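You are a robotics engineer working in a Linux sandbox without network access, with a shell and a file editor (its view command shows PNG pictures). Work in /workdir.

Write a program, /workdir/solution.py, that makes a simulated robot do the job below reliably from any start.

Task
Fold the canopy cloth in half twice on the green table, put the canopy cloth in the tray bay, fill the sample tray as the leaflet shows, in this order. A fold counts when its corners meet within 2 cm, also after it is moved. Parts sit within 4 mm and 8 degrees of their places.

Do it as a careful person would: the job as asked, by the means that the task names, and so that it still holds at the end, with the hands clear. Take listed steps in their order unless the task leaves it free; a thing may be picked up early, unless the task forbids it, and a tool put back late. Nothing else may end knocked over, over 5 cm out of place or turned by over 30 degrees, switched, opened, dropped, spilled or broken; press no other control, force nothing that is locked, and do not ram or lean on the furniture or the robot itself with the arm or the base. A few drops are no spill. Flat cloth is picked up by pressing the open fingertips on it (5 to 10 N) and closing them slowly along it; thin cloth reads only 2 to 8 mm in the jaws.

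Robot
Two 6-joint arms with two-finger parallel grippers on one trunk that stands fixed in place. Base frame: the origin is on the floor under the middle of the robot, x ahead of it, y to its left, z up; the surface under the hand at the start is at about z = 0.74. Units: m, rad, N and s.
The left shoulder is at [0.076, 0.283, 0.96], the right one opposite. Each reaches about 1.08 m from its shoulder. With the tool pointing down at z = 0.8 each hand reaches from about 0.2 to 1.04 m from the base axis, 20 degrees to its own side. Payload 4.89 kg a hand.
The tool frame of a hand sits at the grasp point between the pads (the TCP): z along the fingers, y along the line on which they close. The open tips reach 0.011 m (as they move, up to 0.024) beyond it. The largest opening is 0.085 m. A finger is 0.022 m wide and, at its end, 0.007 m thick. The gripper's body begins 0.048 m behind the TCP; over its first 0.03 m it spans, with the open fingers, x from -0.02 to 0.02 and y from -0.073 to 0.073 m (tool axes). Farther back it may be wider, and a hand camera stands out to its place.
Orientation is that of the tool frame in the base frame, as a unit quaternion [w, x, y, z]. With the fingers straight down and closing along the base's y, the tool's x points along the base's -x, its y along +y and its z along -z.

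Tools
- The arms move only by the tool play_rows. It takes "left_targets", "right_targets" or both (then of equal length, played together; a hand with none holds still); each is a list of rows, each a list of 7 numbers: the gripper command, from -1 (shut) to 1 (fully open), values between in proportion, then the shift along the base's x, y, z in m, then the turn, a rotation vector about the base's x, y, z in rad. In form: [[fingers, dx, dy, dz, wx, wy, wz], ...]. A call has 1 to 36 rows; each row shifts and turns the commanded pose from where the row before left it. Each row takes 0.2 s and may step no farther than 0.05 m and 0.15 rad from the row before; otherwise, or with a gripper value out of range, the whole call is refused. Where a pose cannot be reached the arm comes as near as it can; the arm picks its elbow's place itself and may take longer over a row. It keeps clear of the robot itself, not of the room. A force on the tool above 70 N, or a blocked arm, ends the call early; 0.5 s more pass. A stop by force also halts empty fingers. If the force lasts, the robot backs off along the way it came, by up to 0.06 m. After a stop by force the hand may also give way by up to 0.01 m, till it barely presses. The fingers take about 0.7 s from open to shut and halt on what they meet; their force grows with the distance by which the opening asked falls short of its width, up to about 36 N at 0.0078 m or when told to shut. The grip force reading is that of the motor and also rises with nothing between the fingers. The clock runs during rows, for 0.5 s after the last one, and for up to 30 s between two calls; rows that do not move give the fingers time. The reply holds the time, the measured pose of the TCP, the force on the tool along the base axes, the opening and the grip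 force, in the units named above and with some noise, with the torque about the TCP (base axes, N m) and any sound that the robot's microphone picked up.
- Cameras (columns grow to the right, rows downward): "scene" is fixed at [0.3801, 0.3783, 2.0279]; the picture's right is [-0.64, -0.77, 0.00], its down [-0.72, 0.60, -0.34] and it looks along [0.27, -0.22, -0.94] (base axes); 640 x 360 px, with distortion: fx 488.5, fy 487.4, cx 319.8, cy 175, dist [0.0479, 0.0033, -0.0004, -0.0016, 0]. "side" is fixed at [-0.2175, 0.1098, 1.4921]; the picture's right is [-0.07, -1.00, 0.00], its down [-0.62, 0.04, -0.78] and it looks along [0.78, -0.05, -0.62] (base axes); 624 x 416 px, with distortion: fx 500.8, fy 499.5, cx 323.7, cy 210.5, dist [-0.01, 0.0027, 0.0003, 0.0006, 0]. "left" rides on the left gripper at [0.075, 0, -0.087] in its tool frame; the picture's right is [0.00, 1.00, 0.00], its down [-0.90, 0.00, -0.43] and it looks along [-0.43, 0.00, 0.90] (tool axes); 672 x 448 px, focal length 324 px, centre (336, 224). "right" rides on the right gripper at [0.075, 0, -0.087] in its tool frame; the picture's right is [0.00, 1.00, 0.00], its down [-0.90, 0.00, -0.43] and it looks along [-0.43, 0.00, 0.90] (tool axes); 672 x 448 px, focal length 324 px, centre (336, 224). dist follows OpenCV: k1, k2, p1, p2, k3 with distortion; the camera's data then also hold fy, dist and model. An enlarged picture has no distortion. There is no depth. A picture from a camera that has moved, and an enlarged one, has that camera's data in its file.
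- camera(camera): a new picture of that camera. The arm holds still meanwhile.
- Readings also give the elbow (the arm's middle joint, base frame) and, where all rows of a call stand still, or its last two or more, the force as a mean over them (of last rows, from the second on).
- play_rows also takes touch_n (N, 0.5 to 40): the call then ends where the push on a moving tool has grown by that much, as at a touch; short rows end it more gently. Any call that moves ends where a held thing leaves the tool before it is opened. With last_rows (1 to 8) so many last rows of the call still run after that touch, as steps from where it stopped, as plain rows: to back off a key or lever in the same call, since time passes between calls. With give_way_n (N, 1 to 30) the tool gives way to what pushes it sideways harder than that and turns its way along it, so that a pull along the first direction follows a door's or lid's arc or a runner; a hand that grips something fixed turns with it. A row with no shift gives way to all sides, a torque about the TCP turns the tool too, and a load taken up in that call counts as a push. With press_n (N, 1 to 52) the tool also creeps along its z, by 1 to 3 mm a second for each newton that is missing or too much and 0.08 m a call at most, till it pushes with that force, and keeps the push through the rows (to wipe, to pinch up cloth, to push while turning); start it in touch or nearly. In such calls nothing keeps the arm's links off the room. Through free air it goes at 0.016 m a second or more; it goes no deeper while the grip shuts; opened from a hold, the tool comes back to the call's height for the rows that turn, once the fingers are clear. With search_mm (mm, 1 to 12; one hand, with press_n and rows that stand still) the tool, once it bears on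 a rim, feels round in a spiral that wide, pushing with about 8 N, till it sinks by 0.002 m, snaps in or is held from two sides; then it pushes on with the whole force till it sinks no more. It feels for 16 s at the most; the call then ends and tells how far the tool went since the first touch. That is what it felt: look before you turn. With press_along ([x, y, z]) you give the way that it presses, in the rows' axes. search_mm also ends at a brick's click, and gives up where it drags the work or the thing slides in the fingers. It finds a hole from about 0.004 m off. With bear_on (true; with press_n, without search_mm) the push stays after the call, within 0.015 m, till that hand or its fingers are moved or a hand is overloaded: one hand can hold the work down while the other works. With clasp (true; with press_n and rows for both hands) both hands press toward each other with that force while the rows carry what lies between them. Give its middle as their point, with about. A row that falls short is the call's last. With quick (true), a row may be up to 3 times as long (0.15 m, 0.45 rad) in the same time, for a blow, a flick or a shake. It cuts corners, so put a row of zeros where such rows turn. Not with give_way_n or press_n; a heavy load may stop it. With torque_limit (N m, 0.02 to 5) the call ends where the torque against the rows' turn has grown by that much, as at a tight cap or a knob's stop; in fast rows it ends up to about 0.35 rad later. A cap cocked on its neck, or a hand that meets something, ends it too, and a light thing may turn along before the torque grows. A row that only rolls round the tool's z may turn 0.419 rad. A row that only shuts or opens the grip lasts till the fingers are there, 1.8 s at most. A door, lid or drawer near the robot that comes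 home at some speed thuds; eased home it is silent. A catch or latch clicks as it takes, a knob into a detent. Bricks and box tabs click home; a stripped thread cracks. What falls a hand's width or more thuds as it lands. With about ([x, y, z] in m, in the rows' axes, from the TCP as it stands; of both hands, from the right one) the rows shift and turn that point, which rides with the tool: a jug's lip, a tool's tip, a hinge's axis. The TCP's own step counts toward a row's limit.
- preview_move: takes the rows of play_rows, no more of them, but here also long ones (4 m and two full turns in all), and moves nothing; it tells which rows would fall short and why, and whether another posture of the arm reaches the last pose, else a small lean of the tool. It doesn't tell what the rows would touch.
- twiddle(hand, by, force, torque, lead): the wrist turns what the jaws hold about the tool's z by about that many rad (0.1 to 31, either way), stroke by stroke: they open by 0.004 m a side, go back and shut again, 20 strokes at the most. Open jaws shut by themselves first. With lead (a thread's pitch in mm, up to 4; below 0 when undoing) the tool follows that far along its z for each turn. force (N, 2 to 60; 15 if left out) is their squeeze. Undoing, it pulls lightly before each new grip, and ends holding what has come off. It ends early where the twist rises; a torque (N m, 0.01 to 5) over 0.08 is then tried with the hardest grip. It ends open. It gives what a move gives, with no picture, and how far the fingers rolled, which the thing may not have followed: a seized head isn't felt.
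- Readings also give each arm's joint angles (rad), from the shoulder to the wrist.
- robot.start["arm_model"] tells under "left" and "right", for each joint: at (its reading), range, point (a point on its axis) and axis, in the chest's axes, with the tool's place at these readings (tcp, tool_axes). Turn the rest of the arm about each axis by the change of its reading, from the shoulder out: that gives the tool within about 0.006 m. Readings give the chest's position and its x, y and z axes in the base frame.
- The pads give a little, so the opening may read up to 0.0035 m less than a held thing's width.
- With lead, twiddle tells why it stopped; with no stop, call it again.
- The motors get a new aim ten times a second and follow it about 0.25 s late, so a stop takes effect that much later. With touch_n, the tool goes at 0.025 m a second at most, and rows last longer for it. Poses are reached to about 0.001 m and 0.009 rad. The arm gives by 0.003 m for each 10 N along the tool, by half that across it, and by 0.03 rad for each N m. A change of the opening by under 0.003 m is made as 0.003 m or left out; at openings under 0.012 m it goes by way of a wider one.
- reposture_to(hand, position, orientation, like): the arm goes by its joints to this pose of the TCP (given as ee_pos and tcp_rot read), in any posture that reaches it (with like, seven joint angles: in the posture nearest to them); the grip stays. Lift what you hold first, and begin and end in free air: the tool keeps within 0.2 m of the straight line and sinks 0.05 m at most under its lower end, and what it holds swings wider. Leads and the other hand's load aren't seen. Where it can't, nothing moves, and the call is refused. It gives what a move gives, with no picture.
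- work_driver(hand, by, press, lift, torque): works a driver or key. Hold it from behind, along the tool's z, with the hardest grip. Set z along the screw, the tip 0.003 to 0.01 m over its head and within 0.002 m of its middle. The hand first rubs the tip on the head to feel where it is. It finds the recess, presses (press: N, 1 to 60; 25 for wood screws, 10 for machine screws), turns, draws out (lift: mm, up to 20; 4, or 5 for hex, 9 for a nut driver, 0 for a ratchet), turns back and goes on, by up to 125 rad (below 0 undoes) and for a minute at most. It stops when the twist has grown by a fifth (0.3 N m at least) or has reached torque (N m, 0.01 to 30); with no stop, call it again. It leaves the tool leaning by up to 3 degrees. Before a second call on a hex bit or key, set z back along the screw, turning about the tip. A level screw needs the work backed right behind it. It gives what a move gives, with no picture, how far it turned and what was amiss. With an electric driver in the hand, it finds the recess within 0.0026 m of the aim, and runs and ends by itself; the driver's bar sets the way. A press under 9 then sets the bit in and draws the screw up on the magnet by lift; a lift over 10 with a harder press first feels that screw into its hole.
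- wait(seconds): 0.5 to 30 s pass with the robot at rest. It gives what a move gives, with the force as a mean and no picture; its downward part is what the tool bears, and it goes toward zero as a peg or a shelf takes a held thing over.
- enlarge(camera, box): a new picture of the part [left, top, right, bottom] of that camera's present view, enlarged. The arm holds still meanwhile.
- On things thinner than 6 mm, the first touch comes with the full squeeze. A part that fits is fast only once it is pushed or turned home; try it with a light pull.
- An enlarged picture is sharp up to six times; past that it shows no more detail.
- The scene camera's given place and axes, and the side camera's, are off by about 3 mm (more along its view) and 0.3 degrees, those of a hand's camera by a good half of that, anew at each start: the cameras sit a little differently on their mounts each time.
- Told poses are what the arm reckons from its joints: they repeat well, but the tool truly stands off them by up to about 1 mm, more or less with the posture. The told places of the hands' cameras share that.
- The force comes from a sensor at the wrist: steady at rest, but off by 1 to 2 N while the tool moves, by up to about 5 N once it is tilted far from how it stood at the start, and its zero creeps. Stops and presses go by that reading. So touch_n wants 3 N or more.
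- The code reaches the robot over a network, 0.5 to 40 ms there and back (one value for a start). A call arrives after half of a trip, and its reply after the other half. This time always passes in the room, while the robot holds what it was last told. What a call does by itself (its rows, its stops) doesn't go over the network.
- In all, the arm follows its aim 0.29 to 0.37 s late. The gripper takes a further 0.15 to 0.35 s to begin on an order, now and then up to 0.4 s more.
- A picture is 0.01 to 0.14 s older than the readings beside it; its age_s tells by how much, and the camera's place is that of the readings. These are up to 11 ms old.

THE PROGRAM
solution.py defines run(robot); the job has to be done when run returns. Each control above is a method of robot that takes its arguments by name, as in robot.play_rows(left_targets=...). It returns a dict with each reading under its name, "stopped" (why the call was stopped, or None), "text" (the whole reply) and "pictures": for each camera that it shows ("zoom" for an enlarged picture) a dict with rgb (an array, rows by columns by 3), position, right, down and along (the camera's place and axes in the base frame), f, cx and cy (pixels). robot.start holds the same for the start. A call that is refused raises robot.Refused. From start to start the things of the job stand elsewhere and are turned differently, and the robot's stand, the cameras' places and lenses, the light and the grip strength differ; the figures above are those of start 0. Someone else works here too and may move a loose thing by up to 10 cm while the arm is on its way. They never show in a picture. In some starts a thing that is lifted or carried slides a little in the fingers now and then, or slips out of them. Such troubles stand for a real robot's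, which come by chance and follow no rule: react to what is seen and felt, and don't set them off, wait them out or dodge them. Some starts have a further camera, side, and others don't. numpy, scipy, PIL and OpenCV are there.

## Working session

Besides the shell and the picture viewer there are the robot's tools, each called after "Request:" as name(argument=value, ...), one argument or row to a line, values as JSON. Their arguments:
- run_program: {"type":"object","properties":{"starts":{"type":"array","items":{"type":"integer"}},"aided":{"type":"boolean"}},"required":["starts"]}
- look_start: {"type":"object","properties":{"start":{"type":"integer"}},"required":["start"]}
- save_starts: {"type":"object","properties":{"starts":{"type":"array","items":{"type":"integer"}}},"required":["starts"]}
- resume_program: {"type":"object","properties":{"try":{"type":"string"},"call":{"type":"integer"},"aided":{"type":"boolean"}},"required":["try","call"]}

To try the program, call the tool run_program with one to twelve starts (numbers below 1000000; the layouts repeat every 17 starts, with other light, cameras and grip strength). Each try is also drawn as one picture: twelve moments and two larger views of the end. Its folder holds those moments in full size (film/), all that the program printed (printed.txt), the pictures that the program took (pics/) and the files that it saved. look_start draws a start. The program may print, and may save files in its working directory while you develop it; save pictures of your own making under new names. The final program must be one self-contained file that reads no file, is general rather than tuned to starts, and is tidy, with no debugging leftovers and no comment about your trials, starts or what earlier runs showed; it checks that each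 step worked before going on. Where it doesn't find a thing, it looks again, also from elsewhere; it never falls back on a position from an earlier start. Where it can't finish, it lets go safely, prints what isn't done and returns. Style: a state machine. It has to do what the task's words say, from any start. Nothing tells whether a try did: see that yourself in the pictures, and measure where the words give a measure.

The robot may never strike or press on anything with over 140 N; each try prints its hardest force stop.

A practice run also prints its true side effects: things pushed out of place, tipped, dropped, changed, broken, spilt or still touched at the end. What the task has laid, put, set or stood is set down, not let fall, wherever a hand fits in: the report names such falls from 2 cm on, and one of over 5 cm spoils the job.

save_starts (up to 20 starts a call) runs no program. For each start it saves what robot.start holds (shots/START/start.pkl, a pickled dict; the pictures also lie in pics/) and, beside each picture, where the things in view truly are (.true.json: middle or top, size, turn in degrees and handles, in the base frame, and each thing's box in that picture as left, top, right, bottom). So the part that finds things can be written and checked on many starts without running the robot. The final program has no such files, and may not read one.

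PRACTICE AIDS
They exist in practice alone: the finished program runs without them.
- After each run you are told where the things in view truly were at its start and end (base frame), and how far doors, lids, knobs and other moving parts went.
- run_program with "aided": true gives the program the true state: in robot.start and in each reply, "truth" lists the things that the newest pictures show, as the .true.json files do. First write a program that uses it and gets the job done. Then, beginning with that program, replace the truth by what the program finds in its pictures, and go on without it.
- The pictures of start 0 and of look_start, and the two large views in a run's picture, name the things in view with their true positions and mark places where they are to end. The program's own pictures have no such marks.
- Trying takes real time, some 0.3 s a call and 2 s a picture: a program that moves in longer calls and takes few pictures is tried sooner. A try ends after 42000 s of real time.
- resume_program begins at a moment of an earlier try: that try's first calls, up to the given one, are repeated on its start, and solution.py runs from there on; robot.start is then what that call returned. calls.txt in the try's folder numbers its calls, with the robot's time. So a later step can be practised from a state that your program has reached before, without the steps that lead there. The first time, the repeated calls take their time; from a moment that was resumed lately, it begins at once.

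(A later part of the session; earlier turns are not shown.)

```bash
cd /workdir; ls; wc -l src/*.py
```

```text
__pycache__
build.sh
crn.py
curl.py
dev.py
fake.py
fake2.py
fake3.py
flat.py
flip.py
hist.py
kite.py
lib0.py
mont.py
nn.sh
pdata.py
pics
runs
sheet.py
shots
snaps.py
solution.py
src
src_020
src_021
src_022
src_024
src_028
src_029
src_030a
src_030b
src_031
src_037
src_038
src_039
start0
t10.py
t11.py
t12.py
t13.py
t14.py
t15.py
t16.py
t17.py
t18.py
t19.py
t2.py
t20.py
t21.py
t22.py
t23.py
t24.py
t25.py
t26.py
t27.py
t28.py
t29.py
t3.py
t30.py
t31.py
t32.py
t4.py
t40.py
t41.py
t42.py
t5.py
t6.py
t7.py
t8.py
t9.py
t_scene.py
tab.py
tmp
vis.py
vw.py
   491 src/a_base.py
   261 src/b_scene.py
   203 src/c_sheet.py
   660 src/d_cloth.py
   130 src/dbg.py
   310 src/e_parts.py
   376 src/f_fill.py
   345 src/g_job.py
    37 src/x_carry.py
     2 src/x_cloth.py
    17 src/x_drop.py
    39 src/x_exp.py
    10 src/x_look.py
     9 src/x_parts.py
    73 src/x_pinch.py
     2 src/x_res.py
    21 src/x_spread.py
  2986 total
```

```bash
cd /workdir; cat src/g_job.py; cat src/dbg.py; cat src/x_cloth.py
```

```text
# ---------------------------------------------------------------- the job

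class Job:
    """The state machine: each state does one step, checks it and returns the next state."""

    OVERVIEW = (121, 0, 551, 287)

    def __init__(self, robot):
        self.rig = Rig(robot)
        self.tray = Tray()
        self.spreader = Spreader(self.rig, self.tray)
        self.smoother = Smoother(self.rig, self.tray)
        self.folder = Folder(self.rig, self.tray)
        self.scooper = Scooper(self.rig, self.tray)
        self.filler = Filler(self.rig, self.tray)
        self.part = self.move = None
        self.sheet = self.at_edge = None
        self.turn = 0.0
        self.cloth_place = np.array([-0.06, -0.13])
        self.remedies = (self.smoother.press_in, self.smoother.brush_out, self.smoother.pat_out, self.smoother.brush_out)
        self.corner, self.treated = 0, collections.Counter()
        self.tray_seen = True
        self.tries = collections.Counter()
        self.undone = []

    def run(self):
        state = self.find_work_place
        while state:
            state = state()

    def spent(self, step, most):
        """Counts a try at this step; True once there have been too many."""
        self.tries[step] += 1
        return self.tries[step] > most

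    def give_up(self, reason):
        self.undone.append(reason)
        return self.finish

    # -- the work place

    def find_work_place(self):
        rig = self.rig
        views = [View(rig.robot.start["pictures"]["scene"], rig.frame)]
        frame = find_table(views)
        if frame is None:
            rig.move({hand: [rig.pose(hand).moved(0.15 * UP)] for hand in HANDS})
            frame = find_table([rig.view(camera) for camera in rig.robot.start["pictures"]])
        if frame is None:
            self.undone.append("the green table was not found")
            return None
        rig.frame = frame
        rig.blocks["table"] = Block((0, 0), TABLE, 0.0)
        rig.blocks["parts"] = Block((0.475, 0.0), (0.26, 0.66), 0.08)
        rig.move({hand: [rig.pose(hand).moved(max(0.32 - rig.pose(hand).p[2], 0) * UP)] for hand in HANDS})
        return self.find_tray

    def find_tray(self):
        rig = self.rig
        for target in ((0.1, -0.08), (0.25, -0.12), (-0.1, -0.1)):
            rig.make_way("left", rig.facing("left", at(target, 0), 0.62, np.pi / 2), JAW_MAX)
            error = table_error(rig.view("left"))
            if error:
                rig.frame = Frame(rig.frame.to_base(error.origin), rig.frame.yaw + error.yaw)
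            view = rig.view("left")
            leaflet = Leaflet.search(view)
            if leaflet and self.tray.search(view):
                rig.blocks["leaflet"] = leaflet
                return self.calibrate
        return self.give_up("the sample tray and its leaflet were not found")

    def calibrate(self):
        """Finds how each hand's camera sits on its mount, from pictures of the sockets from several sides."""
        rig = self.rig
        for hand in HANDS:
            target, views = self.tray.place([0.0, -0.085], PLATE), []
            for turn, distance in ((-1.2, 0.42), (-1.2, 0.24), (0.0, 0.24), (1.2, 0.24)):
                rig.make_way(hand, rig.facing(hand, target, distance, rig.bearing(hand, target) + turn), JAW_MAX)
                views.append(rig.view(hand))
            rig.mounts[hand] = self.tray.calibrate(views)
        rig.blocks["tray"] = self.tray.block()
        return self.inspect_flat

    def see_tray(self, hand):
        """Brings the tray's place up to date, from farther off if need be; False if it is not found."""
        rig = self.rig
        for distance in (0.35, 0.6):
            rig.make_way(hand, rig.facing(hand, self.tray.place([0.0, -0.06]), distance), JAW_MAX)
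            view = rig.view(hand)
            if self.tray.follow(view, (0.008, 0.004, 0.002)) or self.tray.search(view):
                rig.blocks["tray"] = self.tray.block()
                return True
        return False

    # -- the cloth

    def see_cloth(self, distance=0.6, hand="left"):
        """Looks at the cloth from over it, from elsewhere if need be; False if it is not found."""
        rig = self.rig
        places = [self.cloth_place, (-0.05, -0.15), (0.2, -0.1), (-0.3, -0.1)]
        for _ in range(6):
            if not places:
                break
            place = places.pop(0)
            rig.make_way(hand, rig.facing(hand, at(place, 0), distance, np.pi / 2), JAW_MAX)
            self.sheet = Sheet(rig.view(hand, self.OVERVIEW), place, 0.28, self.tray)
            if self.sheet.found:
                self.cloth_place = self.sheet.middle
                if self.sheet.whole or norm(self.sheet.middle - place) < 0.01 and distance >= 0.6:
                    return True
                places.insert(0, self.sheet.middle)
            distance = 0.6
        return self.sheet.found

    def inspect_flat(self):
        if not self.see_cloth():
            return self.give_up("the cloth was not found")
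        sheet = self.sheet
        if not sheet.open or self.spreader.slid or sheet.flaws().max() > 0.04 and not self.spreader.stalled:
            return self.spread
        if not self.folder.in_place(sheet):
            return self.centre
        due = [(self.treated[k], k) for k, flaw in enumerate(sheet.flaws()) if flaw > 0.006]
        if due and min(due)[0] < len(self.remedies):
            self.corner = min(due)[1]
            return self.smooth
        if sheet.flaws().max() > 0.008 + 0.0015 * max(self.tries["turn over"] - 1, 0):
            return self.turn_over
        return self.fold_once if sheet.measures(SIDE, SIDE, 0.02) else self.spread

    def spread(self):
        place = None if self.spent("spread", 45) else self.spreader.advance(self.sheet)
        if place is None:
            return self.give_up("the cloth could not be spread out")
        self.treated.clear()
        self.cloth_place = place
        return self.inspect_flat

    def centre(self):
        self.treated["slides"] += 1
        if self.treated["slides"] > 5 or not self.folder.centre(self.sheet):
            return self.spread
        self.cloth_place = self.rig.tip("left")[:2]
        return self.inspect_flat

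    def smooth(self):
        self.remedies[self.treated[self.corner]](self.sheet, self.corner)
        self.treated[self.corner] += 1
        return self.inspect_flat

    def turn_over(self):
        """Brings what is tucked under to the top: the longer part is folded under, and its corners are spread next."""
        if self.spent("turn over", 8):
            return self.give_up("the cloth could not be laid flat")
        if self.folder.fold(self.sheet, 0.64):
            self.spreader.forget()
            self.cloth_place = np.array([self.folder.right_edge() - 0.14, -0.19])
        return self.inspect_flat

    def fold_once(self):
        if self.spent("fold", 8):
            return self.give_up("the cloth could not be folded")
        self.treated.clear()
        if not self.folder.fold(self.sheet):
            return self.inspect_flat
        self.spreader.forget()
        self.cloth_place = np.array([self.folder.right_edge() - 0.14, -0.21])
        return self.inspect_strip

    def inspect_strip(self):
        if not self.see_cloth(0.45) or not self.sheet.measures(SIDE, SIDE / 2, 0.018):
            return self.inspect_flat
        self.scooper.choose_place(self.scooper.fold_place(), self.sheet.sides()[[0, 2]].mean())
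        self.turn, self.at_edge = -np.pi / 2, self.fold_again
        return self.bring_to_edge

    def bring_to_edge(self):
        if self.spent("edge", 16) or not self.scooper.swing(self.sheet, self.turn):
            return self.give_up("the cloth could not be brought to the table's edge")
        self.cloth_place = self.scooper.goal()
        return self.inspect_edge

    def inspect_edge(self):
        if not self.see_cloth(0.2 + 1.07 * self.scooper.depth):
            return self.inspect_flat
        if norm(self.sheet.middle - self.scooper.goal()) < 0.04:
            self.turn = 0.0
        return self.at_edge if self.scooper.in_place(self.sheet) else self.bring_to_edge

    def fold_again(self):
        if self.spent("fold", 8):
            return self.give_up("the cloth could not be folded a second time")
        if not self.scooper.fold(self.sheet):
            return self.inspect_edge
        self.cloth_place = np.array([self.scooper.x, -0.26])
        return self.inspect_packet

    def inspect_packet(self):
        if not self.see_cloth(0.35):
            return self.inspect_flat
        if self.sheet.measures(SIDE / 2, SIDE, 0.025):
            return self.inspect_edge
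        if not self.sheet.measures(SIDE / 2, SIDE / 2, 0.03):
            return self.inspect_flat
        self.smoother.pat_packet("left", self.sheet, 2)
        self.see_cloth(0.35)
        self.scooper.choose_place(0.0, self.sheet.sides()[[1, 3]].mean())
        self.turn, self.at_edge = np.pi, self.stow
        return self.bring_to_edge

    def stow(self):
        if self.spent("stow", 4):
            return self.give_up("the cloth could not be put in the bay")
        if not self.see_tray(self.scooper.carrier()):
            return self.give_up("the sample tray was not found again")
        if not self.scooper.stow(self.sheet):
            return self.inspect_edge
        self.cloth_place = self.tray.place(BAY)[:2]
        return self.inspect_bay

    def inspect_bay(self):
        if not self.see_cloth(0.35, self.scooper.carrier()) or not inside(self.tray.frame.from_base(at(self.sheet.middle, 0)), BAY_SIZE, BAY):
            return self.inspect_flat
        self.smoother.pat_packet(self.scooper.carrier(), self.sheet, 0, FLOOR)
        self.see_cloth(0.35, self.scooper.carrier())
        return self.survey

    # -- the parts

    def survey(self):
        """Finds the loose parts; after the first time it looks over the tray and the rest of the table too."""
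        rig, filler, again = self.rig, self.filler, self.spent("survey", 1)
        rig.make_way("right", rig.pose("right"))
        views = filler.survey([(0.45, 0.14), (0.45, -0.08), (0.45, -0.29)])
        if again:
            views += filler.survey([(0.2, -0.25), (0.2, -0.05), (-0.03, -0.17)])
            any(filler.see_tray(view, afresh=True) for view in views[3:])
        find_parts(filler.parts, views, self.tray, [rig.blocks["leaflet"]])
        filler.note_places()
        return self.next_part

    def next_part(self):
        part = self.part = next((part for part in self.filler.parts if not part.seated), None)
        if part is None:
            return self.finish
        if self.spent(part.name, 10):
            return self.give_up(f"the {part.name} and the parts after it are not in the tray")
        if part.foot is None:
            return self.survey
        return self.examine_part if part.doubtful else self.sight_part

    def lose_track(self):
        self.part.doubtful = True
        return self.survey

    def sight_part(self):
        filler, part = self.filler, self.part
        self.move = filler.planner.move(part)
        for _ in range(2):
            seen_from = self.move
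            if seen_from is None or not filler.sight(part, seen_from.start):
                return self.lose_track
            if filler.crowded(part) and not self.spent(f"crowded {part.name}", 1):
                return self.survey
            self.move = filler.planner.move(part)
            if self.move and abs(wrap(self.move.start.yaw - seen_from.start.yaw)) < 0.3:
                break
        return self.pick_part

    def examine_part(self):
        filler, part, spot = self.filler, self.part, self.part.middle()
        if not filler.examine(part):
            part.not_at.append(spot)
            return self.lose_track
        part.doubtful = False
        if filler.is_home(part):
            return self.count_part
        self.move = filler.planner.move(part)
        return self.pick_part

    def pick_part(self):
        if self.move is None:
            return self.lose_track
        if self.filler.pick(self.part, self.move.start):
            return self.carry_part
        return self.release_part

    def carry_part(self):
        if self.filler.carry(self.part, self.move):
            return self.seat_part if self.move.seats else self.set_part_down
        if self.filler.holds(self.move.end) and not self.spent(f"stopped {self.part.name}", 2):
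            return self.carry_part
        return self.release_part

    def release_part(self):
        self.filler.release(self.move.start)
        return self.lose_track

    def set_part_down(self):
        self.part.doubtful = not self.part.upright()
        self.filler.lower(self.move)
        self.filler.let_go(self.move.end)
        self.part.take_pose(self.move.goal)
        return self.next_part if self.tray_seen else self.survey

    def seat_part(self):
        filler, part, move, before = self.filler, self.part, self.move, self.tray.frame
        part.foot = move.goal.foot + self.rig.pose("right").p - move.end.on(move.goal).p
        self.tray_seen = filler.see_tray(self.rig.view("right")) or self.spent(f"tray for {part.name}", 1)
        end = move.end._replace(yaw=move.end.yaw + wrap(self.tray.frame.yaw - before.yaw))
        self.move = move._replace(end=end, goal=filler.planner.home(part))
        if self.tray_seen and filler.insert(self.move):
            filler.let_go(end)
            return self.check_seat
        aside = filler.holds(end) and filler.planner.aside(part, self.move)
        self.move = aside or self.move
        return self.carry_part if aside else self.release_part

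    def check_seat(self):
        filler, part = self.filler, self.part
        part.take_pose(self.move.goal)
        shown = filler.sight(part, self.move.end)
        filler.see_tray(filler.wide)
        if shown and filler.is_home(part):
            return self.count_part
        part.doubtful = True
        return self.next_part

    def count_part(self):
        self.part.seated = True
        self.tray.open.discard(self.part.socket)
        self.filler.note_places()
        return self.next_part

    def finish(self):
        rig = self.rig
        rig.move({hand: [rig.rest(hand)] for hand in HANDS})
        for reason in self.undone:
            print("Not done:", reason)


def run(robot):
    Job(robot).run()

import pickle, os, traceback
np.set_printoptions(precision=3, suppress=True, linewidth=200)
def start_no():
    try: return int(os.getcwd().split('start')[-1].split('_')[0].split('/')[0])
    except ValueError: return 0
PlainRig = Rig
class Rig(PlainRig):
    def __init__(s, robot):
        PlainRig.__init__(s, robot); s.T = {}; s.n = 0; s.log = []; s.notes = open('notes.txt', 'w')
        for t in robot.start.get('truth') or []: s.T[t['name']] = t
        for h in HANDS: s.jaws[h] = s.width(h)
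    def note(s, *a):
        print(s.n, round(s.last['time']), *a, file=s.notes, flush=True)
    def view(s, camera, box=None):
        v = PlainRig.view(s, camera, box)
        d = dict(v.__dict__); d['rgb'] = cv2.imencode('.png', v.rgb)[1]; d['free'] = cv2.imencode('.png', v.free)[1]
        T = {k: {a: (s.frame.from_base(b) if a in ('centre', 'top', 'own_corners') else b) for a, b in t.items()} for k, t in s.T.items()}
        pickle.dump((d, T, s.frame.yaw, {h: (s.pose(h).p, s.pose(h).yaw, s.pose(h).lean, s.width(h)) for h in HANDS}), open('view_%03d_%s.pkl' % (s.n, camera), 'wb'))
        return v
    def call(s, c, **k):
        r = PlainRig.call(s, c, **k); s.n += 1
        for t in r.get('truth') or []: s.T[t['name']] = t
        if c == 'play_rows':
            s.note(' '.join('%s %s F%s w%.1f' % (h[0], (s.tip(h) * 1000).round(), s.force(h).round(), s.width(h) * 1000) for h in HANDS if h + '_targets' in k), [x for x in k if 'targets' not in x])
            for l in r['text'].split('\n'):
                if not l.startswith(('time', 'left_', 'right_', 'chest', 'left joints', 'right joints')) and 'as much as was asked' not in l: s.note('  !', l[:200])
        return r
    def corners(s):
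        return s.frame.from_base(s.T['canopy cloth']['own_corners']) if 'canopy cloth' in s.T else None
    def cloth(s):
        if 'canopy cloth' not in s.T: return ''
        c = s.T['canopy cloth']; C = s.corners(); D = np.sort(np.linalg.norm(C[:, None] - C, axis=-1)[np.triu_indices(4, 1)])
        return '%s top%d pairs%s' % ((C * 1000).round().astype(int).tolist(), (c['top_z'] - .74) * 1000, (D[[0, 1, 5]] * 1000).round().astype(int).tolist())
    def snap(s, sh, tag):
        s.note('SNAP', tag, s.cloth(), *(('area%.2f' % (sh.area / SIDE ** 2), 'sides', (sh.sides() * 1000).round(), 'flaws', (sh.flaws() * 1000).round() if sh.area > .84 * SIDE ** 2 else '') if sh.found else ()))
        pickle.dump((sh.__dict__ | {'grid': sh.grid.__dict__, 'stripes': sh.stripes.astype(np.float16), 'depth': None}, s.corners()), open('snap_%03d_%s.pkl' % (s.n, tag), 'wb'))
PlainFolder = Folder
class Folder(PlainFolder):
    def _centred(s, pose, sheet, view):
        q = PlainFolder._centred(s, pose, sheet, view); s.rig.note('CENTRE', ((q.p - pose.p) * 1000).round(1), 'lean', q.lean, s.rig.cloth()); return q
    def pinch(s, grips):
        ok = PlainFolder.pinch(s, grips)
        for h in grips: s.rig.view(h)
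        s.rig.note('PINCHED', s.rig.cloth()); return ok
    def _lay_poses(s, hand, x, scale):
        r = PlainFolder._lay_poses(s, hand, x, scale); s.rig.note('LAY', hand, r and r[3].lean); return r
PlainScooper = Scooper
class Scooper(PlainScooper):
    def spied(s, method, *a):
        rig = s.rig; play = rig.play; rig.note('FRONT', s.front, s.depth, s.overhang(a[0]), a[0].slant())
        def spy(rows, **k):
            ok = play(rows, **k); h = list(rows)[0]
            if rig.jaws[h] < 0.03 and len(rows) == 1: rig.view(h); rig.note('   ', rig.cloth())
            return ok
        rig.play = spy
        try: return method(s, *a)
        finally: del rig.play
    def stow(s, *a): return s.spied(PlainScooper.stow, *a)
    def fold(s, *a): return s.spied(PlainScooper.fold, *a)
PlainFiller = Filler
import time
class Planner(Planner):
    def move(s, part):
        t = time.process_time(); m = super().move(part)
        s.rig.note('PLAN', part.name, '%.1fs' % (time.process_time() - t), *((np.array(m.start), np.array(m.end[:2]), 'seat' if m.seats else m.goal.foot, 'tilt%d' % np.degrees(m.goal.tilt())) if m else ('NONE',))); return m
    def way(s, part, move):
        t = time.process_time(); w = super().way(part, move)
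        s.rig.note('WAY', '%.1fs' % (time.process_time() - t), len(w), (np.array([p.p for p in w[::max(1, len(w) // 7)]]) * 1000).round().astype(int).tolist()); return w
class Filler(PlainFiller):
    def truth(s, part):
        t = s.rig.T.get(part.name.replace(' ', ' sample '))
        return (s.rig.frame.from_base(t['centre']), np.radians(t['yaw']) - s.rig.frame.yaw, t['tilt']) if t else (np.zeros(3), 0, 0)
    def err(s, part):
        c, yaw, tilt = s.truth(part)
        if part.foot is None: return 'none'
        return '%s%s%s' % (((part.placed([0, 0, part.kind.height / 2]) - c) * 1000).round(1), '' if part.turn is None else ' turn%d' % np.degrees(wrap(part.turn - yaw, part.kind.period)), ' tilt%d/%d' % (np.degrees(part.tilt()), tilt) if tilt or part.tilt() else '')
    def note_places(s):
        c = s.rig.blocks.get('cloth'); PlainFiller.note_places(s)
        if c: s.rig.blocks['cloth'] = c
    def sight(s, part, grip):
        ok = PlainFiller.sight(s, part, grip); s.rig.note('SIGHT', part.name, ok, '%.2f' % s.score, s.err(part), (part.foot * 1000).round()); return ok
    def examine(s, part):
        ok = PlainFiller.examine(s, part); s.rig.note('EXAMINE', part.name, ok, '%.2f' % s.score, s.err(part), (part.foot * 1000).round(), part.axes[:, 2]); return ok
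    def pick(s, part, grip):
        ok = PlainFiller.pick(s, part, grip); s.rig.note('PICK', part.name, ok, 'w%.1f' % (s.rig.width('right') * 1000)); return ok
    def see_tray(s, *a, **k):
        ok = PlainFiller.see_tray(s, *a, **k); t = s.rig.T.get('sample tray', {'centre': np.zeros(3)})
        s.rig.note('TRAY', ok, (s.tray.frame.origin * 1000).round(1), round(np.degrees(s.tray.frame.yaw), 2), 'true', (s.rig.frame.from_base(t['centre']) * 1000).round(1)); return ok
    def insert(s, move):
        part = [p for p in s.parts if p.name == move.goal.name][0]
        s.rig.note('HELD', part.name, s.err(part))
        ok = PlainFiller.insert(s, move); s.rig.note('INSERT', part.name, ok, ((s.rig.pose('right').p - move.end.on(move.goal).p) * 1000).round(1)); return ok
plain_end = strip_end
def strip_end(view, frame):
    f = plain_end(view, frame); print('END', ((f.origin - frame.origin) * 1000).round(), (f.origin * 1000).round(), round(f.yaw, 2), file=open('end.txt', 'a')); return f
def run_no():
    try: return int(os.getcwd().split('/')[-1][:3])
    except ValueError: return 0
def resumed(robot):
    J = DJob(robot); rig = J.rig
    rig.call('camera', camera='scene'); t = rig.T['green table']; yaw = np.radians(t['yaw'])
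    rig.frame = Frame(t['top'], wrap(yaw + np.pi * (np.array(t['top'][:2]) @ left_of(toward(yaw)) < 0)))
    J.tray.frame = Frame([0.225, -0.118, 0], 0)
    rig.blocks.update({'table': Block((0, 0), TABLE, 0.0), 'parts': Block((0.475, 0.0), (0.26, 0.66), 0.08), 'tray': J.tray.block()})
    t = rig.T.get('leaflet'); rig.blocks['leaflet'] = Leaflet(Frame(at(rig.frame.from_base(t['centre']) - [0, 0.0965, 0], 0), np.radians(t['yaw']) - rig.frame.yaw)) if t else Leaflet(Frame([0.12, 0.095, 0], 0))
    if rig.corners() is None: rig.view('left')
    J.cloth_place = rig.corners().mean(0)[:2]
    return J
LIMIT = 1000
class DJob(Job):
    def see_cloth(s, *a):
        ok = Job.see_cloth(s, *a); s.rig.snap(s.sheet, s.before + '-' + s.now)
        if ok: s.hist.append('%.2f' % (s.sheet.area / SIDE ** 2) + ('/' + ','.join('%d' % round(f * 1000) for f in s.sheet.flaws()) if s.sheet.area > .84 * SIDE ** 2 else ''))
        if s.now not in ('inspect_flat',) and s.rig.cloth(): s.hist.append(s.rig.cloth().split('pairs')[1].replace(' ', ''))
        return ok
    def run(s, state=None, stop=()):
        state = state or s.find_work_place; s.hist = []; s.now = ''
        try:
            while state and state.__name__ not in stop:
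                s.before, s.now = s.now, state.__name__; s.rig.note('STATE', s.now, s.rig.mounts if s.before == 'calibrate' else '')
                if s.now not in ('inspect_flat', 'inspect_strip', 'inspect_edge', 'inspect_packet', 'inspect_bay', 'find_work_place', 'find_tray', 'calibrate', 'spread'): s.hist.append({'bring_to_edge': 'e ', 'smooth': 'ibob'[s.treated[s.corner] % 4] + str(s.corner), 'centre': 'c ', 'turn_over': 'FLIP', 'sight_part': '.', 'pick_part': 'p', 'seat_part': 'S', 'set_part_down': 'A', 'next_part': '', 'carry_part': '', 'check_seat': '', 'count_part': '|', 'examine_part': 'E', 'release_part': '!', 'lose_track': '?'}.get(s.now, ' ' + s.now + ' '))
                state = state()
                if state in (s.spread, s.turn_over) and s.rig.last['time'] > LIMIT: s.hist.append('TIMEOUT'); break
                if s.now == 'survey': s.rig.note('SURVEY', *[p.name + ' ' + s.filler.err(p) + ';' for p in s.filler.parts if not p.seated])
                if s.now == 'spread': s.hist.append('s' if s.spreader.slid else 'P%d' % len(s.spreader.known) if s.spreader.laid else 'miss')
        except Exception: print(traceback.format_exc()[-900:])
        print(' '.join(''.join(h if len(h) < 2 and h != 's' else ' ' + h + ' ' for h in s.hist).split()))
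def run(robot):
    DJob(robot).run()
def run(robot):
    DJob(robot).run(stop=("survey",))
```

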